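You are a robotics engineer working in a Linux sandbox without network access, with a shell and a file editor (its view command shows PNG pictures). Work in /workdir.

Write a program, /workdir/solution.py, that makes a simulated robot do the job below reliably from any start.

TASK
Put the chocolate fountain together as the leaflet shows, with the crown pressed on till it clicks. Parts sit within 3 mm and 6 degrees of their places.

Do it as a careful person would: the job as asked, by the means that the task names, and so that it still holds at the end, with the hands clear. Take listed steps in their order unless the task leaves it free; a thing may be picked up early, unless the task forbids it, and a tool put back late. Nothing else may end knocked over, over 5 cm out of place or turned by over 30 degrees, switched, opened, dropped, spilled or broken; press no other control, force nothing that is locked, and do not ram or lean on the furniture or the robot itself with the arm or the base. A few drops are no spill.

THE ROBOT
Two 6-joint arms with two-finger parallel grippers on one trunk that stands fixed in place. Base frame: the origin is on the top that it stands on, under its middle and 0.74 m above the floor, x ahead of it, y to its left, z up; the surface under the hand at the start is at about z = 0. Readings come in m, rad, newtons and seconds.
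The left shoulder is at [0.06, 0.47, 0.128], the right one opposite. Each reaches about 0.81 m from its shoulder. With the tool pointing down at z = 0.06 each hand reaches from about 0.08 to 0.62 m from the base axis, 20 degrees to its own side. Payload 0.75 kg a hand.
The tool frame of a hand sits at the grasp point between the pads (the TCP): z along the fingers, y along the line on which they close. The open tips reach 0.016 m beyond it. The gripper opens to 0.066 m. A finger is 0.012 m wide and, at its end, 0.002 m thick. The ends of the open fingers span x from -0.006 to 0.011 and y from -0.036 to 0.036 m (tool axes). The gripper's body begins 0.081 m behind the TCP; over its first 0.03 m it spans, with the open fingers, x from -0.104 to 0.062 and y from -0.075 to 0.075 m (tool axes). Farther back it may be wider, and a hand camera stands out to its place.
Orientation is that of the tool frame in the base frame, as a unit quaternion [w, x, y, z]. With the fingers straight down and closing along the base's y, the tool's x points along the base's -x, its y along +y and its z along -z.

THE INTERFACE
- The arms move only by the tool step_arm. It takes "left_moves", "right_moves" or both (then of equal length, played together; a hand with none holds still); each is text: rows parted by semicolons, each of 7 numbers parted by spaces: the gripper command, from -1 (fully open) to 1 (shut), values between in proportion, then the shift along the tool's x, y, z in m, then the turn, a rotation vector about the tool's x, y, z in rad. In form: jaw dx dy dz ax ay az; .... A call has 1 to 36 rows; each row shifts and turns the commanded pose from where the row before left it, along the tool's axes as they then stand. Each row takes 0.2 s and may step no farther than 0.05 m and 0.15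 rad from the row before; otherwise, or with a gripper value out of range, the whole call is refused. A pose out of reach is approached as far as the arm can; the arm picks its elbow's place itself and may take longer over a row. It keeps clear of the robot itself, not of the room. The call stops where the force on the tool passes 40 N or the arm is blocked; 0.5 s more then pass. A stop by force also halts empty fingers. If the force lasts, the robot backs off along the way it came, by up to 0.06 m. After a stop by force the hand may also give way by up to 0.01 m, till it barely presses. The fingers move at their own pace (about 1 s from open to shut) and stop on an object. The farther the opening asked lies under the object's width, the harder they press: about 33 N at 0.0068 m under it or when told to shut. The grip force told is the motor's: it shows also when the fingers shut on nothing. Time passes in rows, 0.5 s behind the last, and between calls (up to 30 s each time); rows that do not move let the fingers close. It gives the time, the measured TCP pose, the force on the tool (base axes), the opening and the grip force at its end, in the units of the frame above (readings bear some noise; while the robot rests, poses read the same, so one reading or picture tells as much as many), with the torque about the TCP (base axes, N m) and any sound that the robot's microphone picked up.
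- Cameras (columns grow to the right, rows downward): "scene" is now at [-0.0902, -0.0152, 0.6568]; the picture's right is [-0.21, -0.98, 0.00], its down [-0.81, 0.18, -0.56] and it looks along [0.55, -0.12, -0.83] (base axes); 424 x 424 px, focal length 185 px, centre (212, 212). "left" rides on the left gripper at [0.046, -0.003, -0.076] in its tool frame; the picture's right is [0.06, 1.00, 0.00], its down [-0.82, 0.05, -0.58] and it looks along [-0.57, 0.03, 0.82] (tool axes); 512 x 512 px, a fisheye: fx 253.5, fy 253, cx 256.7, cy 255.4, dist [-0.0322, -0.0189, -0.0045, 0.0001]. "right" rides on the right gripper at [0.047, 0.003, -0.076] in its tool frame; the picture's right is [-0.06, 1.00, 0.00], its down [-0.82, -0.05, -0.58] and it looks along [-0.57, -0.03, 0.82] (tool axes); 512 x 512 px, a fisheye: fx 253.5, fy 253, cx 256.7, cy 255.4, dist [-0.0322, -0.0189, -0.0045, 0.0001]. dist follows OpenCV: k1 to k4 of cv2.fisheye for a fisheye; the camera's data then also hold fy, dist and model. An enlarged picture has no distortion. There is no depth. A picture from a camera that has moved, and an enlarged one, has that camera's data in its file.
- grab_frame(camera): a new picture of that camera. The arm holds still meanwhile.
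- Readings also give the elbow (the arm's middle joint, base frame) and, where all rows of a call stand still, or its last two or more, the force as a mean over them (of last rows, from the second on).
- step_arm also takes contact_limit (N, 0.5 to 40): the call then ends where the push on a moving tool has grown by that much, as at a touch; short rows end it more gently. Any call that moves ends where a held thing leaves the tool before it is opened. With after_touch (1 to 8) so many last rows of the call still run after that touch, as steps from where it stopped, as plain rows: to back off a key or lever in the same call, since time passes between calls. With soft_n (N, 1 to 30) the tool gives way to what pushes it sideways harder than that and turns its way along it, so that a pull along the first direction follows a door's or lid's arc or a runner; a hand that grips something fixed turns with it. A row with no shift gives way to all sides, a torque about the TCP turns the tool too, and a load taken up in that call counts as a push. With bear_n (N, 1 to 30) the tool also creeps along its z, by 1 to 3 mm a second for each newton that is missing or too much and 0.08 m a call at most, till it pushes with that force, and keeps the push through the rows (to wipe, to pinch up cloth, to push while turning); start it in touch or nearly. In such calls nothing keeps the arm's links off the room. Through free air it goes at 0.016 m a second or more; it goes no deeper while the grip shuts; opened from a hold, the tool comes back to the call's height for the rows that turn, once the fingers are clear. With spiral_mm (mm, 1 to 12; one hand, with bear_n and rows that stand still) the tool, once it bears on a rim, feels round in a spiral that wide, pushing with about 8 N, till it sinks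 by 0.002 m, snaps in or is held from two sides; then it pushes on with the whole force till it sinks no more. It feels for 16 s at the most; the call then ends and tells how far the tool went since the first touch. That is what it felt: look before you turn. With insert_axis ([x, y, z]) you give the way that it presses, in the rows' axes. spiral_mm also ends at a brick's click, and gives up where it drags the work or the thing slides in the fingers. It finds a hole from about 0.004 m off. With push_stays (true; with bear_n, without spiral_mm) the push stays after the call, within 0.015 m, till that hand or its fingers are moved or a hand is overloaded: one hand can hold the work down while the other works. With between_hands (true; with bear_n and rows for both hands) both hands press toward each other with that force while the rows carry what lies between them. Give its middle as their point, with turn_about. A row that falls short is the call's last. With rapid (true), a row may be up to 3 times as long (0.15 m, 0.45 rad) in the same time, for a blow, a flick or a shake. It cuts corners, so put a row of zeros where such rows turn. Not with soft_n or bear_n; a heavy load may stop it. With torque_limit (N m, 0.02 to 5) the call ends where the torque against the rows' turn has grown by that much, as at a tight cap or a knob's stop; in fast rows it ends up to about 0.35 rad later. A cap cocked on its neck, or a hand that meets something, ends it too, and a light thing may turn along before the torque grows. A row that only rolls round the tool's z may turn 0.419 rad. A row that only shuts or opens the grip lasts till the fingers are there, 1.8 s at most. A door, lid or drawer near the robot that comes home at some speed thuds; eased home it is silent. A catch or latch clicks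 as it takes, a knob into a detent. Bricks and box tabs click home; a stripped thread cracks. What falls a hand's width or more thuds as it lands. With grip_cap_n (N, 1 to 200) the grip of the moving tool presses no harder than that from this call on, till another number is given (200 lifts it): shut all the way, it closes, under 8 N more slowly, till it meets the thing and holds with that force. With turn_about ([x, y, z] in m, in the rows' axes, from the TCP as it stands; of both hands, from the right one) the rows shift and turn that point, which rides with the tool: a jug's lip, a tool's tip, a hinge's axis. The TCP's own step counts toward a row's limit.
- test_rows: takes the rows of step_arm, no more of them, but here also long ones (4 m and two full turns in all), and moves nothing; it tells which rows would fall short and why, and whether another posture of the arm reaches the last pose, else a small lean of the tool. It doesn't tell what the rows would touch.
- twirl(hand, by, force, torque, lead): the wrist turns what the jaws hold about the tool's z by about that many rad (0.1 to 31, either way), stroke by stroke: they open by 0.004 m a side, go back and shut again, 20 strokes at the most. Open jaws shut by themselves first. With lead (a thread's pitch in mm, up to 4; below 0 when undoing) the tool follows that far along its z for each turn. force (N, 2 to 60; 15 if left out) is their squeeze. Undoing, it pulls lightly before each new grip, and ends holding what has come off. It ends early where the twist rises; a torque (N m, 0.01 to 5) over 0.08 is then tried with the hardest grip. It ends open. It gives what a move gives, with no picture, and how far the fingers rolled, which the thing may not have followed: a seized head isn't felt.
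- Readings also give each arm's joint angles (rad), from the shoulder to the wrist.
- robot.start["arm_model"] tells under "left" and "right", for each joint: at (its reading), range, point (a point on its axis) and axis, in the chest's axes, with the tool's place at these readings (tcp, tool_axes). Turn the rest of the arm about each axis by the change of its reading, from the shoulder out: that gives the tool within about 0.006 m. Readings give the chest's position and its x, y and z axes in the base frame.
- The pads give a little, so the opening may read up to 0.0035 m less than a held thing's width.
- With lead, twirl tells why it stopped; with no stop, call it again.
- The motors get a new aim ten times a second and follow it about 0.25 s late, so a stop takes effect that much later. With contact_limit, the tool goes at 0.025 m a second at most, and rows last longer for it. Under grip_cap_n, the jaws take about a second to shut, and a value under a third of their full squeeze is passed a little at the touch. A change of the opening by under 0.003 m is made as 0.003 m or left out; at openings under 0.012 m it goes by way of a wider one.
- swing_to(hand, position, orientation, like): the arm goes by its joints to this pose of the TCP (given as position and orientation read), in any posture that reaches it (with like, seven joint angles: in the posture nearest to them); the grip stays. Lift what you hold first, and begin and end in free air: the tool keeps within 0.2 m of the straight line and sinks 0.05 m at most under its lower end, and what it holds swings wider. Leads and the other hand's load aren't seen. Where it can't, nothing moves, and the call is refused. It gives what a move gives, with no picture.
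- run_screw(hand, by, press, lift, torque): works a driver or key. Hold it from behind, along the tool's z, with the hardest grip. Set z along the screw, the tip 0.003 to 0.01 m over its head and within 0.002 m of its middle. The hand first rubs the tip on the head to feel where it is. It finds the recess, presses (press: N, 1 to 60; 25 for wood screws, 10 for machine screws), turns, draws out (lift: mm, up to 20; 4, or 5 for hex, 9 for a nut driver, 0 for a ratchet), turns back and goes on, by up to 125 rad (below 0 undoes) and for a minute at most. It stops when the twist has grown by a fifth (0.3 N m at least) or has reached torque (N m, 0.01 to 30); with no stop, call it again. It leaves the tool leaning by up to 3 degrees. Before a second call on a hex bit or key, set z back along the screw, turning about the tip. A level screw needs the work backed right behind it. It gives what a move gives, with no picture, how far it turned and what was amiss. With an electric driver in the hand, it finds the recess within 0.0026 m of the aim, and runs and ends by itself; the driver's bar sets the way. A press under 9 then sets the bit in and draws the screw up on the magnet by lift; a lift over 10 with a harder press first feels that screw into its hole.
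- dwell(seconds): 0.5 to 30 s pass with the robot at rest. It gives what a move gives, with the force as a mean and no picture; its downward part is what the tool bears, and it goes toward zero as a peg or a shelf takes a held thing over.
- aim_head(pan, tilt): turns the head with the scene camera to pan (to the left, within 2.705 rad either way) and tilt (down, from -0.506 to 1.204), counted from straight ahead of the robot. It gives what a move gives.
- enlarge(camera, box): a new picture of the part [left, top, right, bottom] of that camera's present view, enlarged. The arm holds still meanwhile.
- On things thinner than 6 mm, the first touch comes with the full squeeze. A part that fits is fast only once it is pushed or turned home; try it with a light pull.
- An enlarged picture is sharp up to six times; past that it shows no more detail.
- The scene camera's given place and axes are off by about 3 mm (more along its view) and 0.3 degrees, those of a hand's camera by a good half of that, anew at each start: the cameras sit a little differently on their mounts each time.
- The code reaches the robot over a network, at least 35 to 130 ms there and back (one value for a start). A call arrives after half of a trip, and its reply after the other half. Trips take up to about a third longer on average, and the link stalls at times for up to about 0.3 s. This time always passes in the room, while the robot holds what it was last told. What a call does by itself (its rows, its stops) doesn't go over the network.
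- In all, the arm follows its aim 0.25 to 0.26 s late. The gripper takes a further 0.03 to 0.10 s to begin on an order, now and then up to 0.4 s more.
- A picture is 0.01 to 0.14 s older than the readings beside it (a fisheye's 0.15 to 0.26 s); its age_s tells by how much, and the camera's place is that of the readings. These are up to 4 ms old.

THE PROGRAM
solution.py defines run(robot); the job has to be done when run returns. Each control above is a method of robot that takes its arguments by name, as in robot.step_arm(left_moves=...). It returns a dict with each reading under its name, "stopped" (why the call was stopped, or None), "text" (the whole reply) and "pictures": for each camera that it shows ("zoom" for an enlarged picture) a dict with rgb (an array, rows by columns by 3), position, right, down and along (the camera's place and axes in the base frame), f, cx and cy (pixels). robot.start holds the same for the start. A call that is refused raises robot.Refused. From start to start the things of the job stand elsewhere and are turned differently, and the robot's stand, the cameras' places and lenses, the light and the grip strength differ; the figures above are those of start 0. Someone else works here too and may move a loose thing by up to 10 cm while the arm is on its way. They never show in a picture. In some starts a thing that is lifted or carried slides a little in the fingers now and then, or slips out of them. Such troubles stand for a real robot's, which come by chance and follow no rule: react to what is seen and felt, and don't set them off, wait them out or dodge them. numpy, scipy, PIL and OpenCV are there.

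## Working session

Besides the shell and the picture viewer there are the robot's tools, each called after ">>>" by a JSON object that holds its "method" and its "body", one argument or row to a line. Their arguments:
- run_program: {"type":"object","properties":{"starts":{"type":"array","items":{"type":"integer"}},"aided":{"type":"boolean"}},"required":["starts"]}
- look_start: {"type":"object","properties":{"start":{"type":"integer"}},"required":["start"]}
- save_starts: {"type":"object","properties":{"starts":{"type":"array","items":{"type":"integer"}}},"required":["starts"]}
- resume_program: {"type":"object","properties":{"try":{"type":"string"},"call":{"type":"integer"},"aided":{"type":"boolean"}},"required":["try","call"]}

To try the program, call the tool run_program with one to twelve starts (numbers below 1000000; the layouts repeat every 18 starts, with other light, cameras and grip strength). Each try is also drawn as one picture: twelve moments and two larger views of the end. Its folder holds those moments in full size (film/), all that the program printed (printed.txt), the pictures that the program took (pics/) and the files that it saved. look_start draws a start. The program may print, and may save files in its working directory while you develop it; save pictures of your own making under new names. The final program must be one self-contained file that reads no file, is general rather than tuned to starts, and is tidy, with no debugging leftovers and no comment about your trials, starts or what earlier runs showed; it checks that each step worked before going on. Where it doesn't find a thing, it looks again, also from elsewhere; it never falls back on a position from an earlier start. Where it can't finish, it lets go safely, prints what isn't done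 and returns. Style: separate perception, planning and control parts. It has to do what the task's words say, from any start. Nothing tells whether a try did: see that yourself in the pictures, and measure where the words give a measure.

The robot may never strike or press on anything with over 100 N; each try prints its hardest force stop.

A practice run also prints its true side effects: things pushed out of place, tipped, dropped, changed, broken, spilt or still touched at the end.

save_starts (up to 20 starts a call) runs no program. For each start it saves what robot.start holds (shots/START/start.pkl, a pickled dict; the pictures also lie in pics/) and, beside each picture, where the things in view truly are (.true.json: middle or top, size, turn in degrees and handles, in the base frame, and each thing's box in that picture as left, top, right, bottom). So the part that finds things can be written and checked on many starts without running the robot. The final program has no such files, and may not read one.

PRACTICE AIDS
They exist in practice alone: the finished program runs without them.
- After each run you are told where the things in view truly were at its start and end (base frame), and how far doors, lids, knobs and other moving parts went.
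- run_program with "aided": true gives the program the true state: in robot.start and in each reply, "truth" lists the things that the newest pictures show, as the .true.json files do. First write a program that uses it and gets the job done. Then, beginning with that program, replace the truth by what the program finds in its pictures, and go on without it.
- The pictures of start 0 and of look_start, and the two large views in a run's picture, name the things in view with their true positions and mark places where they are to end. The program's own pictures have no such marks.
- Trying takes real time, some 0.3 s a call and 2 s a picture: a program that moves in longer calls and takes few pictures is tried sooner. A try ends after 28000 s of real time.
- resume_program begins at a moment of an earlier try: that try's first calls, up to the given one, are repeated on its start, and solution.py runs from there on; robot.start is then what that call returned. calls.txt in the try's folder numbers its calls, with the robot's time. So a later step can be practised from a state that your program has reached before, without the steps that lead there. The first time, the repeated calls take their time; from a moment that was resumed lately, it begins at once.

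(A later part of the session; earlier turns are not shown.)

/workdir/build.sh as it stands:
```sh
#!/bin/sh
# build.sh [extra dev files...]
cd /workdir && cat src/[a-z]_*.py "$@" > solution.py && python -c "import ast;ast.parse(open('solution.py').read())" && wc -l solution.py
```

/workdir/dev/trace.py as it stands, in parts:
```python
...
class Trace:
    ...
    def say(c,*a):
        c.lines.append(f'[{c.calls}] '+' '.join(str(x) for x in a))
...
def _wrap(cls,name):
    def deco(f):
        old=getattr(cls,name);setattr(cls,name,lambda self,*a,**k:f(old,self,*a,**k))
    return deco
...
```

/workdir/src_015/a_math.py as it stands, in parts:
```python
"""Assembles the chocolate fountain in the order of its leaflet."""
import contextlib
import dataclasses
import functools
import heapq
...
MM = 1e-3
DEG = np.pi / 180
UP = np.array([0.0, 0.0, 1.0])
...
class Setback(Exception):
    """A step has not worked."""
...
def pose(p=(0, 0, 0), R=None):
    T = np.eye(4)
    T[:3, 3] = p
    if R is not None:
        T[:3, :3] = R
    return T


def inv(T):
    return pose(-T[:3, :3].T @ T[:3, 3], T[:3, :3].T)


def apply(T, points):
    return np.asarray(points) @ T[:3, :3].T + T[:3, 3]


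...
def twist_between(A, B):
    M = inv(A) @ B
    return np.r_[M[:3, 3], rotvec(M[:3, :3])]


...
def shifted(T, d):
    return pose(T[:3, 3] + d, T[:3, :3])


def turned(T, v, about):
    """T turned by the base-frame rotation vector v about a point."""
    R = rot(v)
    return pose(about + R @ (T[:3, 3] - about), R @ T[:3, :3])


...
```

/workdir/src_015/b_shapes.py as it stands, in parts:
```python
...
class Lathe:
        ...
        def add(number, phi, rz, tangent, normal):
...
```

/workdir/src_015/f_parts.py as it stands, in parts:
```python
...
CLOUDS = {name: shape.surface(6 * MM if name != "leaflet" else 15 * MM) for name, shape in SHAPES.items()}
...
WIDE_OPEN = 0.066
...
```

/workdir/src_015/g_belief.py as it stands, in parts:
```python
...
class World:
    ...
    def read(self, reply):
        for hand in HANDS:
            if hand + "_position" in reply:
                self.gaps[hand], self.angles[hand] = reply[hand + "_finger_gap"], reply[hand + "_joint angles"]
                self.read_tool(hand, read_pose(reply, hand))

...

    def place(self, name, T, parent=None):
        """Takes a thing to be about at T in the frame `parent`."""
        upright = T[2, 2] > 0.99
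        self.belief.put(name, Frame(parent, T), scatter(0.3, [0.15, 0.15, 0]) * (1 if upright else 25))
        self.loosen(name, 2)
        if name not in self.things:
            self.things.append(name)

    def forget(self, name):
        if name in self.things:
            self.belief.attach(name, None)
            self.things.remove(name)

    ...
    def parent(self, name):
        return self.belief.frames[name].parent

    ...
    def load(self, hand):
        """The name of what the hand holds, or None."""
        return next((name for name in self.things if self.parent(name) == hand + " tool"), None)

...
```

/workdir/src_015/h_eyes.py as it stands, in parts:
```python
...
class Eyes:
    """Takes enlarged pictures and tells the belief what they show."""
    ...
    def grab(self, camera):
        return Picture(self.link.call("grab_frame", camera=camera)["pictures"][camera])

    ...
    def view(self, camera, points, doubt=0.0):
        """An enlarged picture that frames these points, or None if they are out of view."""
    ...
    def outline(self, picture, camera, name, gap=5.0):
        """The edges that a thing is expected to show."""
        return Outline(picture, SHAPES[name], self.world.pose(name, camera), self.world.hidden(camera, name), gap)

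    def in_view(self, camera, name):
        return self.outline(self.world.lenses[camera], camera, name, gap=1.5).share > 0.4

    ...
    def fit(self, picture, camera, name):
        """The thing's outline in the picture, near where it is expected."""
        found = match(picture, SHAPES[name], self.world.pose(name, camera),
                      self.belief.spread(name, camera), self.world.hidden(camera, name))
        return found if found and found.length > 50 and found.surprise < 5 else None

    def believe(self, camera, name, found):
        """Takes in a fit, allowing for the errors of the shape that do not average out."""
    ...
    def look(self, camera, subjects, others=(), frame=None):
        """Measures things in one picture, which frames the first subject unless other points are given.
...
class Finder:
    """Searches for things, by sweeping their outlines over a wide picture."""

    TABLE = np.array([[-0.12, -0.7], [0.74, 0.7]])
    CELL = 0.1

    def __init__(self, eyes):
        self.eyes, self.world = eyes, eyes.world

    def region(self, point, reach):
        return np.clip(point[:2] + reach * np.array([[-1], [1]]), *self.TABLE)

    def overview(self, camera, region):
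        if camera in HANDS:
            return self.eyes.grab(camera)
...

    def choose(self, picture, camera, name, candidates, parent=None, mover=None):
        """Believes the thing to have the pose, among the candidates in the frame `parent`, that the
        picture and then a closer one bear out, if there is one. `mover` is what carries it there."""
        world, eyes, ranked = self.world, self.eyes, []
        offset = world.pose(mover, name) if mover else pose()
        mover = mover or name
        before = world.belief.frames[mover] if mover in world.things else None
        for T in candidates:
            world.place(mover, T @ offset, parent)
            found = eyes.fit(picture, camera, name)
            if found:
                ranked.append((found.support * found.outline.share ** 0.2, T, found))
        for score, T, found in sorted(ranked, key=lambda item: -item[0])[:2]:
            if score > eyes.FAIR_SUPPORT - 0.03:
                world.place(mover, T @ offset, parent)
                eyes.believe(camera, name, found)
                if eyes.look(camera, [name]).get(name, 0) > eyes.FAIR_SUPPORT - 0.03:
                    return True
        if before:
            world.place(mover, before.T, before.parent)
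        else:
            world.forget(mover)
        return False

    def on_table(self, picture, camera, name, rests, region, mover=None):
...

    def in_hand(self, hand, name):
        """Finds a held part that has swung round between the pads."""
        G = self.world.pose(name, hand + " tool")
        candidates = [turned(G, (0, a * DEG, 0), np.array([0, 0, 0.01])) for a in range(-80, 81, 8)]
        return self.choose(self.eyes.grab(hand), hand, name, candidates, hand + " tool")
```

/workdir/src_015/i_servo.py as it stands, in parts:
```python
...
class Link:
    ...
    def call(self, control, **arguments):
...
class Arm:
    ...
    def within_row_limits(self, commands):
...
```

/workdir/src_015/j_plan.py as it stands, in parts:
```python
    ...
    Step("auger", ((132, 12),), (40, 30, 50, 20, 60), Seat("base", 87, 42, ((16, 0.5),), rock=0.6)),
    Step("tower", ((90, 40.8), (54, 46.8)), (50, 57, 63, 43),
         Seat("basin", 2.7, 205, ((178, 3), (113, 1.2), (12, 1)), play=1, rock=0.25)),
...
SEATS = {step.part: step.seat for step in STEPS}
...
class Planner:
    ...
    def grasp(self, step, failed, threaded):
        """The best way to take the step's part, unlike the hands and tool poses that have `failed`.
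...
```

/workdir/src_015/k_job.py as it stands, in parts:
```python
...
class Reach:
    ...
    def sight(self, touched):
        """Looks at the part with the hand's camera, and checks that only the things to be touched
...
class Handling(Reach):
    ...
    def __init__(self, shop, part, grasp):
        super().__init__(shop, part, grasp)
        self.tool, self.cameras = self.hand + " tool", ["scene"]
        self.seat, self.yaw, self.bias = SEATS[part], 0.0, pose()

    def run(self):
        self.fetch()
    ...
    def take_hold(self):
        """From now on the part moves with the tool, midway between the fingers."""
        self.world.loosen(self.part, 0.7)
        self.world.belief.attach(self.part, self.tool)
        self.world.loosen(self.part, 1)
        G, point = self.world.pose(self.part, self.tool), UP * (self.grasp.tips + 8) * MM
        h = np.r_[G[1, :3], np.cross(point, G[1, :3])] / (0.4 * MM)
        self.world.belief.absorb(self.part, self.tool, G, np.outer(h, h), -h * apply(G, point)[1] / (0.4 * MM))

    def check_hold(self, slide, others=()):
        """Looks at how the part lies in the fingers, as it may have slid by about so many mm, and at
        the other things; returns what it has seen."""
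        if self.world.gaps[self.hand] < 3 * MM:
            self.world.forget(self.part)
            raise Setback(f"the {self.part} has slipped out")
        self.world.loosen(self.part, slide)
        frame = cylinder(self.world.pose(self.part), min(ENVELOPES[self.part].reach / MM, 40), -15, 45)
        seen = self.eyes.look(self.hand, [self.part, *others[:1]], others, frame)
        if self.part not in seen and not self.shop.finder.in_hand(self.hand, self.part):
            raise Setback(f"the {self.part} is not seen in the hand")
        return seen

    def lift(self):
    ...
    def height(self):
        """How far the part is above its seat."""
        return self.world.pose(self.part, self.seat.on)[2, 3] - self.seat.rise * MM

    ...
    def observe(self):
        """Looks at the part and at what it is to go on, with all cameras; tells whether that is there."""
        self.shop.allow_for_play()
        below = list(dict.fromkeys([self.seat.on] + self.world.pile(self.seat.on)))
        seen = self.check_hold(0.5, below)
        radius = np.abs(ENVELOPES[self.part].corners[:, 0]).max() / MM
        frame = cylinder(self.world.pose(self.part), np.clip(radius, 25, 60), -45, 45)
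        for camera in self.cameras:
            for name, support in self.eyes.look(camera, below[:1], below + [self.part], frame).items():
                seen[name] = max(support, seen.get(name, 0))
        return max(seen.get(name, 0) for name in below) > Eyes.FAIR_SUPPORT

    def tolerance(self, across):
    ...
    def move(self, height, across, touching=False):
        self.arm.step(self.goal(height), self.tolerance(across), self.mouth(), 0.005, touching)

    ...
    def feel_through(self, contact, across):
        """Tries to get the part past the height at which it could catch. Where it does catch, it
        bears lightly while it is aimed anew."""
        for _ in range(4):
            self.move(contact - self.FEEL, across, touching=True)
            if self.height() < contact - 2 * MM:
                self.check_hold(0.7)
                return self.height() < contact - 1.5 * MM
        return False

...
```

```bash
cd /workdir; python - <<'E'
import re
def sub(f,a,b):
    s=open(f).read();assert s.count(a)==1,(f,a,s.count(a));open(f,'w').write(s.replace(a,b))
sub('src/a_math.py','import contextlib\n','import contextlib\nimport copy\n')
sub('src/g_belief.py','''    def place(self, name, T, parent=None):
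''','''    def snapshot(self):
        frames = {name: copy.copy(frame) for name, frame in self.belief.frames.items()}
        return frames, dict(self.belief.slots), self.belief.P.copy(), list(self.things)

    def restore(self, snapshot):
        self.belief.frames, self.belief.slots, self.belief.P, self.things = snapshot

    def place(self, name, T, parent=None):
''')
sub('src/h_eyes.py','''    def choose(self, picture, camera, name, candidates, parent=None, mover=None):
        """Believes the thing to have the pose, among the candidates in the frame `parent`, that the
        picture and then a closer one bear out, if there is one. `mover` is what carries it there."""
        world, eyes, ranked = self.world, self.eyes, []
        offset = world.pose(mover, name) if mover else pose()
        mover = mover or name
        before = world.belief.frames[mover] if mover in world.things else None
        for T in candidates:
            world.place(mover, T @ offset, parent)
            found = eyes.fit(picture, camera, name)
            if found:
                ranked.append((found.support * found.outline.share ** 0.2, T, found))
        for score, T, found in sorted(ranked, key=lambda item: -item[0])[:2]:
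            if score > eyes.FAIR_SUPPORT - 0.03:
                world.place(mover, T @ offset, parent)
                eyes.believe(camera, name, found)
                if eyes.look(camera, [name]).get(name, 0) > eyes.FAIR_SUPPORT - 0.03:
                    return True
        if before:
            world.place(mover, before.T, before.parent)
        else:
            world.forget(mover)
        return False
''','''    def choose(self, picture, camera, name, candidates, parent=None, mover=None, least=LEAST_SCORE):
        """Believes the thing to have the pose, among the candidates in the frame `parent`, that the
        picture and then a closer one bear out, if there is one. `mover` is what carries it there."""
        world, eyes, ranked = self.world, self.eyes, []
        offset = world.pose(mover, name) if mover else pose()
        mover, before = mover or name, world.snapshot()
        for T in candidates:
            world.place(mover, T @ offset, parent)
            found = eyes.fit(picture, camera, name)
            if found:
                ranked.append((found.support * found.outline.share ** 0.2, T, found))
        world.restore(before)
        for score, T, found in sorted(ranked, key=lambda item: -item[0])[:2]:
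            if score > least:
                before = world.snapshot()
                world.place(mover, T @ offset, parent)
                eyes.believe(camera, name, found)
                if eyes.look(camera, [name]).get(name, 0) > self.LEAST_SCORE:
                    return True
                world.restore(before)
        return False
''')
sub('src/h_eyes.py','''    CELL = 0.1
''','''    CELL = 0.1
    LEAST_SCORE = 0.42
''')
sub('src/h_eyes.py','''    def in_hand(self, hand, name):
        """Finds a held part that has swung round between the pads."""
        G = self.world.pose(name, hand + " tool")
        candidates = [turned(G, (0, a * DEG, 0), np.array([0, 0, 0.01])) for a in range(-80, 81, 8)]
        return self.choose(self.eyes.grab(hand), hand, name, candidates, hand + " tool")
''','''    def in_hand(self, camera, name, hold, support=0.0):
        """Finds a held part that has slid down between the pads from its pose `hold` in the tool's
        frame, or has swung round. The new pose has to beat the support for the present one."""
        tool = self.world.parent(name)
        T = self.world.pose(tool)
        slides = [shifted(hold, -T[2, :3] * slide * MM) for slide in range(0, 61, 10)]
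        swings = [turned(hold, (0, a * DEG, 0), 0.01 * UP) for a in range(-80, 81, 8) if a]
        picture = self.eyes.view(camera, np.vstack([apply(T @ G, CLOUDS[name][::7]) for G in slides]), 3 * MM)
        return picture is not None and self.choose(picture, camera, name, slides + swings, tool,
                                                   least=max(self.LEAST_SCORE, support + 0.08))
''')
sub('src/k_job.py','''        self.seat, self.yaw, self.bias = SEATS[part], 0.0, pose()

''','''        self.seat, self.yaw, self.bias, self.hold = SEATS[part], 0.0, pose(), inv(grasp.tool)

''')
sub('src/k_job.py','''-h * apply(G, point)[1] / (0.4 * MM))
''','''-h * apply(G, point)[1] / (0.4 * MM))
        self.hold = self.world.pose(self.part, self.tool)
''')
sub('src/k_job.py','''        if self.part not in seen and not self.shop.finder.in_hand(self.hand, self.part):
            raise Setback(f"the {self.part} is not seen in the hand")
        return seen
''','''        support = seen.get(self.part, 0)
        if not support or slide > 1 and support < Eyes.GOOD_SUPPORT:
            if not self.shop.finder.in_hand(self.hand, self.part, self.hold, support) and not support:
                raise Setback(f"the {self.part} is not seen in the hand")
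        return seen
''')
sub('src/k_job.py','''        for camera in self.cameras:
            for name, support in self.eyes.look(camera, below[:1], below + [self.part], frame).items():
                seen[name] = max(support, seen.get(name, 0))
        return max(seen.get(name, 0) for name in below) > Eyes.FAIR_SUPPORT
''','''        sights = [self.eyes.look(camera, below[:1], below + [self.part], frame) for camera in self.cameras]
        if not any(self.part in sight for sight in sights):
            for camera in self.cameras:
                if self.eyes.in_view(camera, self.part) and self.shop.finder.in_hand(camera, self.part, self.hold):
                    break
        return max(sight.get(name, 0) for sight in sights + [seen] for name in below) > Eyes.FAIR_SUPPORT
''')
sub('src/j_plan.py','((90, 40.8), (54, 46.8))','((94, 40.8), (58, 46.8))')
sub('src/k_job.py','self.move(contact - self.FEEL, across, touching=True)','self.move(min(contact, self.height()) - self.FEEL, across, touching=True)')
E
grep -n "GATE\|stroke" runs/015_start25/trace.txt | grep -B8 False | cut -c1-110 | head -70
```

```text
994:[459]    stroke 63.7 [ 1.63 -1.18 61.76  0.29 -0.14 -2.19]
996:[460]    stroke 54.6 [ 1.12 -0.98 53.41 -0.02 -0.14 -2.21]
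998:[461]    stroke 47.5 [-0.12 -0.1  50.07 -0.27 -0.05 -2.22]
1000:[462]    stroke 47.5 [ 0.18  0.35 47.87 -0.21  0.15 -1.97]
1019:[468]    stroke 40.0 [ 0.19 -0.89 45.64 -0.16 -0.01 -2.22]
1021:[469]    stroke 40.0 [-0.11  0.2  42.22  0.18 -0.05 -2.3 ]
1023:[470]    stroke 40.0 [-0.23 -0.48 42.72  0.01  0.22 -2.07]
1025:[471]    stroke 40.0 [ 1.78 -0.76 43.2  -0.09 -0.33 -1.94]
1026:[471]   GATE small tier 44.0 False
1045:[477]    stroke 40.0 [ 1.98 -1.33 44.54 -0.68 -0.46 -1.82]
1047:[478]    stroke 40.0 [ 0.35  0.29 42.25  0.21 -0.12 -2.26]
1049:[479]    stroke 40.0 [ 0.27 -0.62 43.73 -0.26 -0.02 -2.22]
1051:[480]    stroke 40.0 [ 0.03 -0.35 43.34 -0.12 -0.15 -2.34]
1052:[480]   GATE small tier 44.0 False
--
1206:[539]    stroke 35.4 [ 0.78 -0.41 37.63  0.03 -0.12  1.15]
1208:[540]    stroke 28.8 [ 0.12 -0.25 26.28 -0.03 -0.02  1.15]
1210:[541]    stroke 18.7 [-1.58  0.38 15.3   0.59  0.39  0.61]
1212:[542]    stroke 11.1 [ 0.28 -0.25  9.72  0.25 -0.15  0.97]
1230:[548]    stroke 3.6 [ 0.08 -1.07  6.55 -0.3  -0.17 -0.82]
1232:[549]    stroke 3.6 [ 0.39 -0.97  6.49 -0.29 -0.1  -0.41]
1234:[550]    stroke 3.6 [ 0.5  -0.85  6.38 -0.25 -0.13 -0.49]
1236:[551]    stroke 3.6 [ 0.54 -0.62  6.3  -0.18 -0.2  -0.45]
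1237:[551]   GATE crown 7.6 False
1255:[557]    stroke 3.6 [ 1.08 -1.48  7.83 -0.46 -0.51  0.03]
1257:[558]    stroke 3.6 [ 0.71 -1.09  5.97 -0.72  0.13  0.78]
1259:[559]    stroke 3.6 [ 0.82 -1.07  5.65 -0.7  -0.19  0.39]
1261:[560]    stroke 3.6 [ 0.26 -1.44  5.73 -0.64 -0.34  0.01]
1262:[560]   GATE crown 7.6 False
--
1299:[572]   GATE crown 7.6 True
1301:[573]    stroke -2.5 [ 0.64  0.44  0.08 -0.21 -0.1  -2.13]
1479:[635]    stroke 35.1 [ 0.75 -1.37 32.53  0.12 -0.03 -1.02]
1481:[636]    stroke 26.5 [ 0.34  0.14 26.3  -0.15 -0.08 -0.94]
1483:[637]    stroke 20.5 [-0.77 -0.14 19.89 -0.03  0.26 -1.21]
1506:[643]    stroke 13.0 [-0.35 -0.42 11.92  0.25  0.02 -1.7 ]
1509:[644]   GATE guide 17.0 True
1533:[651]    stroke 4.0 [-0.46  0.86  5.99 -0.01  0.15 -0.34]
1536:[652]   GATE guide 8.0 False
1557:[659]    stroke 4.0 [ 0.86 -1.22  8.23 -0.63 -0.25  1.05]
1559:[660]    stroke 4.0 [ 1.   -1.16  8.23 -0.68  0.05  1.37]
1561:[661]    stroke 4.0 [-0.43  0.07  8.31 -0.18  0.01  0.64]
1563:[662]    stroke 4.0 [ 0.29 -1.26  7.02 -0.56 -0.18  0.59]
1564:[662]   GATE guide 8.0 False
1585:[669]    stroke 4.0 [ 0.86 -1.55  7.02 -0.59 -0.17  0.25]
1587:[670]    stroke 4.0 [-0.07  0.25  7.03 -0.63 -0.28  0.18]
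1589:[671]    stroke 4.0 [-0.64  0.45  7.1  -0.49 -0.12  0.14]
1591:[672]    stroke 4.0 [ 0.03 -0.91  7.07 -0.38 -0.07  0.05]
1592:[672]   GATE guide 8.0 False
1612:[678]    stroke 4.0 [-0.15 -0.13  6.99 -0.46 -0.21 -0.22]
1614:[679]    stroke 4.0 [ 0.66 -1.04  6.72 -0.8  -0.33 -0.11]
1616:[680]    stroke 4.0 [ 0.59 -1.12  6.74 -1.1  -0.07  0.29]
1618:[681]    stroke 4.0 [-0.03 -0.23  6.72 -0.8  -0.33 -0.12]
1619:[681]   GATE guide 8.0 False
1640:[687]    stroke 4.0 [0.01 0.34 5.9  0.05 0.26 0.25]
1643:[688]   GATE guide 8.0 False
```

```bash
cd /workdir; for d in runs/01[2345]_*; do grep -H -B3 -A3 "left the tool\|slipped" $d/trace.txt | grep -v " fit " | cut -c6-200; done | cut -c1-190 | head -60; cat runs/015_start9/printed.txt | tail -5
```

```text
012_start2/trace.txt-[239]     hold [ 0.6  -0.71  0.17] [ 0.07  0.25 -0.07] gap 0.0517
012_start2/trace.txt-[239] == carry large tier  t 440
012_start2/trace.txt:[240] STOPPED stopped in row 5 (right hand): the held thing left the tool; the commanded pose is now the measured one
012_start2/trace.txt-[240]     move right 4 dq [ 27.61 -12.74 -30.94 -14.38 -27.14 107.81] miss [-27.37   3.22  21.11  14.69  43.06 -96.18] [  -5.2  -205.42 -136.11] F [-0.8, -1.1, -0.4]
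012_start2/trace.txt-[240] EXC ~~~~~~~^^
012_start2/trace.txt-  File "solution.py", line 1846, in <lambda>
013_start0/trace.txt-[487]   PUSH -10.0 dq [-0.08  0.15 -0.31  0.29  0.62 -0.11] d [-0.92  0.28 -0.8 ] F [-2.56, 5.59, 7.64] T [0.06, 0.13, -0.08] gap 0.0529
013_start0/trace.txt-[488]   PUSH -15.0 dq [-0.13  0.9  -0.09  0.63  1.07 -0.17] d [ -1.12   0.59 -11.54] F [0.25, -0.49, 11.71] T [0.12, -0.01, -0.05] gap 0.0493
013_start0/trace.txt-[489]   PUSH -20.0 dq [-0.19  1.05 -0.06  0.57  1.42 -0.42] d [ -2.45   0.92 -14.08] F [-0.55, 1.0, 14.56] T [0.05, 0.27, -0.17] gap 0.049
013_start0/trace.txt:[490] SETBACK the left arm stopped short: stopped in row 4 (left hand): the held thing left the tool; the commanded pose is now the measured one
013_start0/trace.txt-[490]   PUSH -25.0 dq [-0.21  2.76  1.03  1.43  2.13 -0.5 ] d [ -2.25   3.86 -41.97] F [-2.3, 3.8, -2.1] T [-0.15, -0.09, 0.07] gap 0.0393
013_start0/trace.txt-[490] == let_go crown  t 1304
013_start0/trace.txt-[491] TRUTH small tier [0.236, -0.084, 0.197] -> [0.235, -0.084, 0.201] tilt 1
013_start2/trace.txt-[644]   PUSH -30.0 dq [-0.23  0.71  0.23 -0.41  0.79 -0.16] d [ 2.29 -2.71 -9.35] F [1.31, -0.18, 24.1] T [0.34, -0.33, 0.01] gap 0.0503
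013_start2/trace.txt-[645]   PUSH -35.0 dq [-0.21  0.78  0.08 -0.46  1.04 -0.2 ] d [ 2.19 -2.86 -9.36] F [0.43, -2.04, 28.13] T [0.33, -0.39, -0.03] gap 0.0503
013_start2/trace.txt-[646]   PUSH -40.0 dq [-0.2   0.74  0.13 -0.47  1.03 -0.19] d [ 2.09 -3.06 -9.36] F [-0.59, -2.72, 32.63] T [0.38, -0.38, -0.09] gap 0.0503
013_start2/trace.txt:[647] SETBACK the right arm stopped short: stopped in row 6 (right hand): the held thing left the tool; the commanded pose is now the measured one
013_start2/trace.txt-[647]   PUSH -45.0 dq [-0.11  3.34  1.24 -1.35  3.15  0.07] d [  1.33 -10.25 -42.73] F [0.43, -0.6, 26.58] T [-0.29, 0.01, -0.02] gap 0.0405
013_start2/trace.txt-[647] == let_go crown  t 2006
013_start2/trace.txt-[649]     jaw right 0.066 0.0659 0.0
013_start5/trace.txt-[598] TRUTH large tier [0.261, -0.095, 0.125] -> [0.259, -0.102, 0.128] tilt 9
013_start5/trace.txt-[598] TRUTH middle tier [0.261, -0.095, 0.161] -> [0.259, -0.108, 0.163] tilt 9
013_start5/trace.txt-[598] TRUTH small tier [0.261, -0.095, 0.197] -> [0.259, -0.114, 0.199] tilt 9
013_start5/trace.txt:[598] SETBACK the left arm stopped short: stopped in row 6 (left hand): the held thing left the tool; the commanded pose is now the measured one
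013_start5/trace.txt-[598]   PUSH -15.0 dq [ 0.09  1.77  0.52  1.47  1.62 -0.21] d [  1.38   4.51 -27.12] F [-1.29, 1.78, 7.55] T [-0.05, 0.04, 0.02] gap 0.0
013_start5/trace.txt-[598] == let_go crown  t 1490
013_start5/trace.txt-[600] TRUTH auger [0.259, -0.107, 0.172] -> [0.26, -0.096, 0.171] tilt 0
013_start7/trace.txt-[489]   PUSH -25.0 dq [ 0.03  0.47 -0.14  0.69  0.55  0.41] d [ 1.65  1.27 -5.82] F [3.67, -5.19, 26.83] T [0.03, -0.32, -0.05] gap 0.0498
013_start7/trace.txt-[490]   PUSH -30.0 dq [ 0.    0.46 -0.14  0.83  0.62  0.41] d [ 1.58  1.49 -5.93] F [-3.1, 3.98, 25.01] T [-0.45, -0.45, 0.17] gap 0.0498
013_start7/trace.txt-[491] SOUND heard: snap
013_start7/trace.txt:[491] SETBACK the left arm stopped short: stopped in row 4 (left hand): the held thing left the tool; the commanded pose is now the measured one
013_start7/trace.txt-[491]   PUSH -35.0 dq [-0.05  2.68  1.07  1.3   2.16  0.27] d [ -0.8    5.26 -41.18] F [-4.2, 4.9, -3.1] T [0.0, -0.11, 0.02] gap 0.0393
013_start7/trace.txt-[491] == let_go crown  t 1292
013_start7/trace.txt-[492] TRUTH small tier [0.297, -0.085, 0.197] -> [0.296, -0.085, 0.202] tilt 1

013_start7/trace.txt-[616]   PUSH -20.0 dq [ 0.11  0.78  0.13 -0.12  0.93 -0.01] d [-1.78 -1.02 -8.96] F [0.39, 1.3, 14.01] T [0.06, 0.06, 0.01] gap 0.0498
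013_start7/trace.txt-[617]   PUSH -25.0 dq [ 0.12  0.82  0.05 -0.05  1.17  0.  ] d [-2.33 -1.15 -9.16] F [-2.75, -1.56, 15.36] T [0.32, -0.03, -0.04] gap 0.0496
013_start7/trace.txt-[618]   PUSH -30.0 dq [ 0.17  0.84 -0.02 -0.07  1.34  0.14] d [-2.77 -1.18 -9.17] F [-1.91, 0.57, 22.1] T [0.3, 0.01, -0.14] gap 0.0496
013_start7/trace.txt:[619] SETBACK the right arm stopped short: stopped in row 6 (right hand): the held thing left the tool; the commanded pose is now the measured one
013_start7/trace.txt-[619]   PUSH -35.0 dq [ 0.1   3.25  1.86 -0.62  3.   -0.35] d [ -6.12  -8.98 -44.12] F [-1.44, 0.26, 8.9] T [0.05, -0.23, -0.02] gap 0.0384
013_start7/trace.txt-[619] == let_go crown  t 1844
013_start7/trace.txt-[621]     jaw right 0.066 0.066 0.1
014_start1/trace.txt-[54]     hold [0.78 0.18 0.55] [-0.23 -0.21  0.1 ] gap 0.036
014_start1/trace.txt-[54] == carry basin  t 192
014_start1/trace.txt:[55] SETBACK the left arm stopped short: stopped in row 5 (left hand): the held thing left the tool; the commanded pose is now the measured one
014_start1/trace.txt-[55] == abandon basin  t 196
014_start1/trace.txt-[57]     jaw left 0.0493 0.0493 0.0
014_start1/trace.txt-[58]     move left 3 dq [ 3.15 -7.2  -4.7   0.79 12.28 -0.66] miss [ 0.19 -1.08 -0.29 -0.39 -0.22  0.02] [-0.03  0.42 10.66] F [-2.4, 1.4, -1.8]
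014_start5/trace.txt-[252]     jaw right 0 0.0519 32.9
014_start5/trace.txt-[252] == lift large tier  t 627
014_start5/trace.txt:[253] SETBACK the right arm stopped short: stopped in row 7 (right hand): the held thing left the tool; the commanded pose is now the measured one
014_start5/trace.txt-[253] == abandon large tier  t 629
014_start5/trace.txt-[255]     jaw right 0.065 0.0651 0.1
014_start5/trace.txt-[256]     move right 3 dq [ -7.11   0.08 -13.56  -4.23  14.57   1.29] miss [-0.05 -0.45 -0.04  0.17  0.3  -0.01] [-0.55  0.22  2.62] F [1.3, 0.3, -0.2]
014_start6/trace.txt-[252]     move right 1 dq [ 0.    0.17  0.   -0.26  0.09  0.  ] miss [-0.04 -0.14 -0.04 -0.08 -0.05  0.03] [ 0.71 -0.14  0.63] F [-0.9, 0.1, -0.7]
014_start6/trace.txt-[253]     jaw right 0 0.0518 33.1
014_start6/trace.txt-[253] == lift large tier  t 637
014_start6/trace.txt:[254] SETBACK the right arm stopped short: stopped in row 6 (right hand): the held thing left the tool; the commanded pose is now the measured one
014_start6/trace.txt-[254] == abandon large tier  t 638
014_start6/trace.txt-[256]     jaw right 0.065 0.0647 0.2
The fountain is put together.
[486] SOUND heard: snap
[551] END t 1695 cpu 241
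```

```bash
cd /workdir; cat > dev/sabotage.py <<'E'

# ---- development only: drops parts on purpose ----
class Sab:
    parts=('auger','tower','small tier','crown','guide');done=set();armed=None;rng=None;tilt=0
@_wrap(Handling,'carry')
def _(old,self,seat):
    if Sab.rng is None: Sab.rng=np.random.default_rng(int(abs(self.world.pose('base')[0,3])*1e6))
    if self.part in Sab.parts and self.part not in Sab.done:
        Sab.done.add(self.part);Sab.armed=Sab.rng.uniform(0.005,0.06)
    return old(self,seat)
@_wrap(Arm,'play')
def _(old,self,commands):
    if Sab.armed is None: return old(self,commands)
    d,Sab.armed=Sab.armed,None;commands=self.within_row_limits(commands)
    k=next((i for i,T in enumerate(commands) if np.linalg.norm(T[:3,3]-self.command[:3,3])>d),0);rows=[];j=min(1-2*(self.world.gaps[self.hand]+0.012)/WIDE_OPEN,0.6);j=max(j,-1)
    for i,T in enumerate(commands[:k+3]):
        rows.append(" ".join(f"{v:.6f}" for v in (1 if i<k else j,*twist_between(self.command,T))));self.command=T
    self.link.call("step_arm",**{self.hand+"_moves":";".join(rows)})
    self.link.call("step_arm",**{self.hand+"_moves":"1 0 0 0 0 0 0"})
    Trace.say('SABOTAGE',self.world.load(self.hand),'%.0f mm'%(d/MM),'gap',self.world.gaps[self.hand])
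    self.adrift=True;self.world.forget(self.world.load(self.hand));raise Setback('sabotage')
E
./build.sh dev/trace.py dev/sabotage.py
```

```text
2512 solution.py
```

>>> {"method": "run_program", "body": {
  "starts": [0,2,7,9,12,15],
  "aided": true
}}

```text
start 0: the program ran to its end; ended at 1189 s after 745 calls; force stops 0; side effects: none; picture: runs/016_start0/film.png
truly, at the start (base frame, m): fountain base middle [0.235, -0.082, 0.052], turned -52.0 degrees; basin middle [0.34, 0.171, 0.018], turned 90.0 degrees; auger middle [0.499, -0.214, 0.098], turned -74.0 degrees; tower middle [0.518, -0.354, 0.083], turned 179.0 degrees; large tier middle [0.178, -0.314, 0.018], turned 174.0 degrees; middle tier middle [0.236, -0.524, 0.018], turned 119.0 degrees; small tier middle [0.472, -0.013, 0.018], turned 168.0 degrees; auger guide middle [0.33, 0.347, 0.017], turned -110.0 degrees; crown middle [0.222, 0.36, 0.011], turned -11.0 degrees; drying peg middle [0.499, -0.214, 0.015], turned -74.0 degrees; leaflet middle [0.656, 0.099, 0.133], turned -90.0 degrees
truly, at the end (base frame, m): fountain base middle [0.235, -0.082, 0.052], turned -52.0 degrees; basin middle [0.236, -0.083, 0.092], turned -10.0 degrees; auger middle [0.236, -0.083, 0.171], turned -52.0 degrees; tower middle [0.236, -0.083, 0.16], turned 7.0 degrees; large tier middle [0.236, -0.083, 0.125], turned 103.0 degrees; middle tier middle [0.236, -0.083, 0.161], turned 86.0 degrees; small tier middle [0.236, -0.083, 0.197], turned 166.0 degrees; auger guide middle [0.298, 0.344, 0.013], turned 75.0 degrees; crown middle [0.236, -0.083, 0.246], turned -160.0 degrees
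Not fitted: guide (neither hand can get at the guide).
[114] SETBACK sabotage
[214] SETBACK sabotage
[484] SETBACK sabotage
[569] SETBACK sabotage
[658] SOUND heard: snap
[674] SETBACK the guide is not where it was
[703] SETBACK sabotage
[719] SETBACK neither hand can get at the guide
[725] SETBACK neither hand can get at the guide
[731] SETBACK neither hand can get at the guide
[737] SETBACK neither hand can get at the guide
[743] SETBACK neither hand can get at the guide
[745] END t 1720 cpu 351

start 2: the program ran to its end; ended at 1087 s after 690 calls; force stops 0; side effects: none; picture: runs/016_start2/film.png
truly, at the start (base frame, m): fountain base middle [0.207, -0.016, 0.052], turned 97.0 degrees; basin middle [0.196, 0.264, 0.018], turned -160.0 degrees; auger middle [0.468, -0.128, 0.098], turned -94.0 degrees; tower middle [0.34, -0.296, 0.083], turned -124.0 degrees; large tier middle [0.198, -0.218, 0.018], turned -94.0 degrees; middle tier middle [0.426, -0.451, 0.018], turned 51.0 degrees; small tier middle [0.381, -0.004, 0.018], turned -99.0 degrees; auger guide middle [0.263, 0.466, 0.017], turned 106.0 degrees; crown middle [0.393, 0.225, 0.011], turned 119.0 degrees; leaflet middle [0.579, 0.235, 0.133], turned -91.0 degrees; drying peg middle [0.468, -0.128, 0.015], turned -94.0 degrees
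truly, at the end (base frame, m): fountain base middle [0.207, -0.016, 0.052], turned 97.0 degrees; basin middle [0.208, -0.016, 0.092], turned 117.0 degrees; auger middle [0.207, -0.016, 0.171], turned -77.0 degrees; tower middle [0.208, -0.016, 0.16], turned -145.0 degrees; large tier middle [0.209, -0.016, 0.125], turned -161.0 degrees; middle tier middle [0.208, -0.016, 0.161], turned 40.0 degrees; small tier middle [0.208, -0.016, 0.197], turned -152.0 degrees; auger guide middle [0.181, 0.511, 0.017], turned 141.0 degrees; crown middle [0.208, -0.016, 0.246], turned 22.0 degrees
Not fitted: guide (neither hand can get at the guide).
[114] SETBACK sabotage
[211] SETBACK sabotage
[463] SETBACK sabotage
[547] SETBACK sabotage
[621] SOUND heard: snap
[642] SETBACK sabotage
[658] SETBACK neither hand can get at the guide
[664] SETBACK neither hand can get at the guide
[670] SETBACK neither hand can get at the guide
[676] SETBACK neither hand can get at the guide
[682] SETBACK neither hand can get at the guide
[688] SETBACK neither hand can get at the guide
[690] END t 1512 cpu 314

start 7: the program ran to its end; ended at 890 s after 544 calls; force stops 0; side effects: none; picture: runs/016_start7/film.png
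truly, at the start (base frame, m): fountain base middle [0.296, -0.085, 0.052], turned 87.0 degrees; basin middle [0.23, 0.149, 0.018], turned -72.0 degrees; auger middle [0.433, -0.264, 0.098], turned -84.0 degrees; tower middle [0.316, -0.574, 0.083], turned 20.0 degrees; large tier middle [0.216, -0.347, 0.018], turned -116.0 degrees; middle tier middle [0.595, -0.369, 0.018], turned -96.0 degrees; small tier middle [0.487, -0.072, 0.018], turned 108.0 degrees; auger guide middle [0.299, 0.347, 0.017], turned 106.0 degrees; crown middle [0.395, 0.362, 0.011], turned 66.0 degrees; drying peg middle [0.433, -0.264, 0.015], turned -84.0 degrees
truly, at the end (base frame, m): fountain base middle [0.296, -0.085, 0.052], turned 87.0 degrees; basin middle [0.296, -0.084, 0.092], turned -56.0 degrees; auger middle [0.296, -0.084, 0.171], turned -90.0 degrees; tower middle [0.297, -0.084, 0.16], turned -155.0 degrees; large tier middle [0.297, -0.084, 0.125], turned 37.0 degrees; middle tier middle [0.297, -0.083, 0.161], turned -18.0 degrees; small tier middle [0.462, -0.131, 0.018], turned 111.0 degrees; auger guide middle [0.299, 0.347, 0.017], turned 106.0 degrees; crown middle [0.395, 0.362, 0.011], turned 66.0 degrees
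Not fitted: small tier, crown, guide (neither hand can get at the small tier).
[113] SETBACK sabotage
[213] SETBACK sabotage
[460] SETBACK sabotage
[482] SETBACK the small tier is not where it was
[510] SETBACK neither hand can get at the small tier
[518] SETBACK neither hand can get at the small tier
[526] SETBACK neither hand can get at the small tier
[534] SETBACK neither hand can get at the small tier
[542] SETBACK neither hand can get at the small tier
[544] END t 1316 cpu 355

start 9: the program ran to its end; ended at 1260 s after 763 calls; force stops 0; side effects: none; picture: runs/016_start9/film.png
truly, at the start (base frame, m): fountain base middle [0.259, -0.037, 0.052], turned -85.0 degrees; basin middle [0.223, 0.221, 0.018], turned -98.0 degrees; auger middle [0.374, -0.214, 0.098], turned -121.0 degrees; tower middle [0.329, -0.327, 0.083], turned -180.0 degrees; large tier middle [0.12, -0.261, 0.018], turned 114.0 degrees; middle tier middle [0.385, -0.452, 0.018], turned 88.0 degrees; small tier middle [0.412, -0.004, 0.018], turned 88.0 degrees; auger guide middle [0.321, 0.416, 0.017], turned 142.0 degrees; crown middle [0.395, 0.323, 0.011], turned -62.0 degrees; drying peg middle [0.374, -0.214, 0.015], turned -121.0 degrees; leaflet middle [0.605, 0.201, 0.133], turned -88.0 degrees
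truly, at the end (base frame, m): fountain base middle [0.259, -0.037, 0.052], turned -85.0 degrees; basin middle [0.259, -0.037, 0.092], turned 174.0 degrees; auger middle [0.259, -0.037, 0.171], turned -84.0 degrees; tower middle [0.259, -0.037, 0.16], turned -71.0 degrees; large tier middle [0.259, -0.037, 0.125], turned 114.0 degrees; middle tier middle [0.259, -0.037, 0.161], turned -97.0 degrees; small tier middle [0.259, -0.037, 0.197], turned 131.0 degrees; auger guide middle [0.259, -0.037, 0.255], turned -21.0 degrees; crown middle [0.259, -0.037, 0.246], turned 153.0 degrees
The fountain is put together.
[43] SETBACK the basin is not where it was
[143] SETBACK sabotage
[240] SETBACK sabotage
[496] SETBACK sabotage
[582] SETBACK sabotage
[663] SOUND heard: snap
[686] SETBACK sabotage
[763] END t 1675 cpu 314

start 12: the program ran to its end; ended at 1660 s after 1007 calls; force stops 0; side effects: none; picture: runs/016_start12/film.png
truly, at the start (base frame, m): fountain base middle [0.166, -0.011, 0.052], turned 94.0 degrees; basin middle [0.12, 0.205, 0.018], turned -93.0 degrees; auger middle [0.393, -0.132, 0.098], turned -113.0 degrees; tower middle [0.31, -0.252, 0.083], turned -157.0 degrees; large tier middle [0.076, -0.21, 0.018], turned -100.0 degrees; middle tier middle [0.494, -0.362, 0.018], turned 72.0 degrees; small tier middle [0.342, 0.128, 0.018], turned 19.0 degrees; auger guide middle [0.282, 0.314, 0.017], turned 84.0 degrees; crown middle [0.264, 0.444, 0.011], turned -101.0 degrees; leaflet middle [0.535, 0.293, 0.133], turned -91.0 degrees; drying peg middle [0.393, -0.132, 0.015], turned -113.0 degrees
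truly, at the end (base frame, m): fountain base middle [0.166, -0.011, 0.052], turned 94.0 degrees; basin middle [0.165, -0.011, 0.092], turned -156.0 degrees; auger middle [0.165, -0.011, 0.171], turned -179.0 degrees; tower middle [0.165, -0.01, 0.16], turned 160.0 degrees; large tier middle [0.165, -0.01, 0.125], turned -165.0 degrees; middle tier middle [0.165, -0.01, 0.161], turned 114.0 degrees; small tier middle [0.165, -0.01, 0.197], turned -3.0 degrees; auger guide middle [0.165, -0.011, 0.255], turned -29.0 degrees; crown middle [0.165, -0.01, 0.246], turned 82.0 degrees; leaflet middle [0.535, 0.293, 0.133], turned -91.0 degrees
The fountain is put together.
[121] SETBACK sabotage
[163] SETBACK the fingers have not got the auger
[285] SETBACK the auger catches
[343] SETBACK the auger does not go down
[378] SETBACK the auger cannot be reached from this side
[469] SETBACK sabotage
[733] SETBACK sabotage
[824] SETBACK sabotage
[915] SOUND heard: snap
[936] SETBACK sabotage
[1007] END t 2263 cpu 468

start 15: the program ran to its end; ended at 1281 s after 781 calls; force stops 0; side effects: none; picture: runs/016_start15/film.png
truly, at the start (base frame, m): fountain base middle [0.246, 0.109, 0.052], turned 7.0 degrees; basin middle [0.304, 0.342, 0.018], turned 16.0 degrees; auger middle [0.498, -0.079, 0.098], turned -111.0 degrees; tower middle [0.46, -0.262, 0.083], turned 176.0 degrees; large tier middle [0.195, -0.157, 0.018], turned -89.0 degrees; middle tier middle [0.209, -0.362, 0.018], turned 125.0 degrees; small tier middle [0.414, 0.074, 0.018], turned -167.0 degrees; auger guide middle [0.478, 0.315, 0.017], turned -145.0 degrees; crown middle [0.415, 0.173, 0.011], turned 97.0 degrees; drying peg middle [0.498, -0.079, 0.015], turned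 -111.0 degrees; leaflet middle [0.62, 0.32, 0.133], turned -90.0 degrees
truly, at the end (base frame, m): fountain base middle [0.246, 0.109, 0.052], turned 7.0 degrees; basin middle [0.246, 0.109, 0.092], turned -72.0 degrees; auger middle [0.247, 0.109, 0.171], turned -83.0 degrees; tower middle [0.247, 0.109, 0.16], turned -4.0 degrees; large tier middle [0.247, 0.109, 0.125], turned -72.0 degrees; middle tier middle [0.247, 0.109, 0.161], turned -25.0 degrees; small tier middle [0.247, 0.109, 0.197], turned -87.0 degrees; auger guide middle [0.457, 0.272, 0.013], turned 124.0 degrees; crown middle [0.247, 0.109, 0.246], turned 106.0 degrees
Not fitted: guide (neither hand can get at the guide).
[107] SETBACK sabotage
[201] SETBACK sabotage
[236] SETBACK the tower cannot be set down as it is held
[499] SETBACK sabotage
[586] SETBACK sabotage
[613] SETBACK the crown is not where it was
[635] SETBACK there is no clear way for the right arm
[712] SOUND heard: snap
[735] SETBACK sabotage
[749] SETBACK neither hand can get at the guide
[755] SETBACK neither hand can get at the guide
[761] SETBACK neither hand can get at the guide
[767] SETBACK neither hand can get at the guide
[773] SETBACK neither hand can get at the guide
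[779] SETBACK neither hand can get at the guide
[781] END t 1762 cpu 412
```

```bash
cd /workdir; cp -r src src_016; for s in 0 2 7 9 12 15; do echo "--- $s"; grep "SABOT\|SEARCH\|TRUTH\|== fetch\|SETBACK" runs/016_start$s/trace.txt | grep -A4 SABOT | grep -v "SETBACK sab\|^--" | cut -c1-135; done
```

```text
--- 0
[114] SABOTAGE auger 51 mm gap 0.0
[135] SEARCH scene auger [ 0.27 -0.39  0.67  0.01] True [ 498.   -214.71   14.01] lean 0 on block cpu 2
[136] == fetch auger right tips 132 tilt 40 bearing 110 t 317
[194] == fetch tower right tips 94 tilt 50 bearing 280 t 431
[214] SABOTAGE tower 48 mm gap 0.0
[233] SEARCH scene tower [ 0.29 -0.48  0.69 -0.08] True [ 494.65 -313.53   -0.01] lean 0 on None cpu 16
[233] == fetch tower right tips 94 tilt 50 bearing 290 t 529
[321] == fetch large tier right tips 25 tilt 45 bearing 160 t 744
[484] SABOTAGE small tier 30 mm gap 0.0
[500] SEARCH scene small tier [ 0.26 -0.22  0.66  0.18] True [472.46 -13.78  -0.02] lean 0 on None cpu 8
[500] == fetch small tier right tips 25 tilt 45 bearing 70 t 1155
[554] == fetch crown left tips 8 tilt 45 bearing 70 t 1302
[569] SABOTAGE crown 58 mm gap 0.0
[586] SEARCH scene crown [0.03 0.08 0.43 0.48] True [232.33 311.49   0.03] lean 0 on None cpu 8
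[586] == fetch crown left tips 8 tilt 45 bearing 60 t 1368
[665] == fetch guide left tips 19 tilt 35 bearing 40 t 1594
[703] SABOTAGE guide 50 mm gap 0.0
[719] SEARCH scene guide [0.14 0.03 0.54 0.43] True [284.64 345.94  19.59] lean 108 on None cpu 8
[719] SETBACK neither hand can get at the guide
[725] SETBACK neither hand can get at the guide
--- 2
[114] SABOTAGE auger 33 mm gap 0.0
[135] SEARCH scene auger [ 0.25 -0.32  0.65  0.08] True [ 466.09 -130.09   14.02] lean 0 on block cpu 2
[136] == fetch auger right tips 132 tilt 40 bearing 150 t 308
[194] == fetch tower right tips 94 tilt 50 bearing 120 t 417
[211] SABOTAGE tower 19 mm gap 0.0
[232] SEARCH scene tower [ 0.15 -0.47  0.55 -0.07] True [ 328.59 -301.35    0.  ] lean 0 on None cpu 17
[232] == fetch tower right tips 94 tilt 50 bearing 120 t 509
[314] == fetch large tier right tips 25 tilt 45 bearing 160 t 674
[463] SABOTAGE small tier 26 mm gap 0.0
[479] SEARCH scene small tier [ 0.19 -0.2   0.59  0.2 ] True [382.51   0.36  -0.  ] lean 0 on None cpu 8
[479] == fetch small tier right tips 25 tilt 45 bearing 130 t 1017
[530] == fetch crown left tips 8 tilt 35 bearing 10 t 1154
[547] SABOTAGE crown 26 mm gap 0.0
[562] SEARCH scene crown [ 0.19 -0.01  0.59  0.39] True [421.03 208.83   0.01] lean 0 on None cpu 6
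[562] == fetch crown left tips 8 tilt 35 bearing 0 t 1221
[627] == fetch guide left tips 19 tilt 35 bearing 280 t 1397
[642] SABOTAGE guide 44 mm gap 0.0
[658] SEARCH scene guide [0.12 0.24 0.52 0.64] True [182.81 509.85   0.  ] lean 0 on None cpu 9
[658] SETBACK neither hand can get at the guide
[664] SETBACK neither hand can get at the guide
--- 7
[113] SABOTAGE auger 11 mm gap 0.0
[136] SEARCH scene auger [ 0.19 -0.48  0.59 -0.08] True [ 433.94 -266.69   14.89] lean 0 on block cpu 3
[137] == fetch auger right tips 132 tilt 40 bearing 130 t 343
[196] == fetch tower right tips 94 tilt 50 bearing 250 t 473
[213] SABOTAGE tower 58 mm gap 0.0
[234] SEARCH scene tower [ 0.12 -0.7   0.52 -0.38] True [ 326.2  -575.19    0.01] lean 0 on None cpu 23
[234] == fetch tower right tips 94 tilt 50 bearing 250 t 574
[315] == fetch large tier right tips 25 tilt 45 bearing 300 t 756
[460] SABOTAGE small tier 31 mm gap 0.0
[478] SEARCH scene small tier [ 0.26 -0.25  0.66  0.15] True [484.53 -69.67   0.  ] lean 0 on None cpu 11
[478] == fetch small tier left tips 25 tilt 45 bearing 280 t 1112
[480] TRUTH small tier [0.483, -0.068, 0.018] -> [0.462, -0.131, 0.018] tilt 0
--- 9
[143] SABOTAGE auger 20 mm gap 0.0
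[164] SEARCH scene auger [ 0.18 -0.41  0.58 -0.01] True [ 372.77 -212.45   14.1 ] lean 0 on block cpu 2
[165] == fetch auger right tips 132 tilt 40 bearing 150 t 332
[223] == fetch tower right tips 94 tilt 50 bearing 300 t 439
[240] SABOTAGE tower 40 mm gap 0.0
[261] SEARCH scene tower [ 0.12 -0.5   0.52 -0.1 ] True [ 306.55 -333.45   -0.  ] lean 0 on None cpu 16
[261] == fetch tower right tips 94 tilt 50 bearing 300 t 528
[334] == fetch large tier left tips 25 tilt 45 bearing 270 t 690
[496] SABOTAGE small tier 50 mm gap 0.0
[512] SEARCH scene small tier [ 0.23 -0.17  0.63  0.23] True [409.72  -0.02  -0.01] lean 0 on None cpu 7
[512] == fetch small tier left tips 25 tilt 45 bearing 240 t 1059
[567] == fetch crown left tips 8 tilt 35 bearing 50 t 1199
[582] SABOTAGE crown 45 mm gap 0.0
[597] SEARCH scene crown [0.2  0.06 0.6  0.46] True [384.43 296.49   0.  ] lean 0 on None cpu 5
[597] == fetch crown left tips 8 tilt 35 bearing 40 t 1261
[670] == fetch guide left tips 19 tilt 35 bearing 60 t 1451
[686] SABOTAGE guide 30 mm gap 0.0
[702] SEARCH scene guide [0.13 0.17 0.53 0.57] True [327.68 407.25  -0.01] lean 0 on None cpu 10
[702] == fetch guide left tips 19 tilt 35 bearing 60 t 1518
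--- 12
[121] SABOTAGE auger 26 mm gap 0.0
[144] SEARCH scene auger [ 0.18 -0.32  0.58  0.08] True [ 393.52 -130.73    9.61] lean 0 on block cpu 3
[145] == fetch auger right tips 132 tilt 40 bearing 340 t 347
[163] SETBACK the fingers have not got the auger
[469] SABOTAGE tower 46 mm gap 0.0
[490] SEARCH scene tower [ 0.12 -0.4   0.52 -0.  ] True [ 319.71 -236.83   -0.01] lean 0 on None cpu 24
[490] == fetch tower right tips 94 tilt 50 bearing 140 t 1085
[573] == fetch large tier right tips 25 tilt 45 bearing 180 t 1266
[733] SABOTAGE small tier 59 mm gap 0.0
[751] SEARCH scene small tier [ 0.12 -0.1   0.52  0.3 ] True [339.94 123.93   0.01] lean 0 on None cpu 12
[751] == fetch small tier right tips 25 tilt 45 bearing 100 t 1651
[806] == fetch crown left tips 8 tilt 35 bearing 80 t 1780
[824] SABOTAGE crown 43 mm gap 0.0
[841] SEARCH scene crown [0.09 0.18 0.49 0.58] True [310.42 408.83   0.02] lean 0 on None cpu 10
[846] SEARCH scene guide [0.08 0.11 0.48 0.51] True [253.2  249.82  -0.  ] lean 0 on None cpu 1
[846] == fetch crown left tips 8 tilt 35 bearing 60 t 1852
[936] SABOTAGE guide 53 mm gap 0.0
[952] SEARCH scene guide [0.04 0.   0.44 0.4 ] True [139.59 284.94  -0.  ] lean 0 on None cpu 11
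[952] == fetch guide left tips 19 tilt 35 bearing 20 t 2124
--- 15
[107] SABOTAGE auger 46 mm gap 0.0
[128] SEARCH scene auger [ 0.27 -0.25  0.67  0.15] True [494.79 -80.83  14.57] lean 0 on block cpu 2
[129] == fetch auger right tips 132 tilt 40 bearing 150 t 288
[184] == fetch tower right tips 94 tilt 50 bearing 290 t 393
[201] SABOTAGE tower 9 mm gap 0.0
[220] SEARCH scene tower [ 0.24 -0.43  0.64 -0.03] True [ 458.63 -260.69   -0.02] lean 0 on None cpu 11
[220] == fetch tower right tips 94 tilt 50 bearing 290 t 464
[236] SETBACK the tower cannot be set down as it is held
[499] SABOTAGE small tier 60 mm gap 0.0
[514] SEARCH scene small tier [ 0.22 -0.13  0.62  0.27] True [411.84  48.67  -0.02] lean 0 on None cpu 7
[514] == fetch small tier left tips 25 tilt 45 bearing 230 t 1117
[569] == fetch crown left tips 8 tilt 35 bearing 280 t 1255
[586] SABOTAGE crown 32 mm gap 0.0
[600] SEARCH scene crown [ 0.21 -0.03  0.61  0.37] False  cpu 5
[610] SEARCH scene crown [-0.12 -0.7   0.74  0.7 ] True [550.96 514.08  19.13] lean 73 on None cpu 35
[610] == fetch crown left tips 8 tilt 35 bearing 20 t 1376
[735] SABOTAGE guide 12 mm gap 0.0
[749] SEARCH scene guide [0.27 0.1  0.67 0.5 ] True [465.14 282.9   19.51] lean 109 on None cpu 7
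[749] SETBACK neither hand can get at the guide
[755] SETBACK neither hand can get at the guide
```

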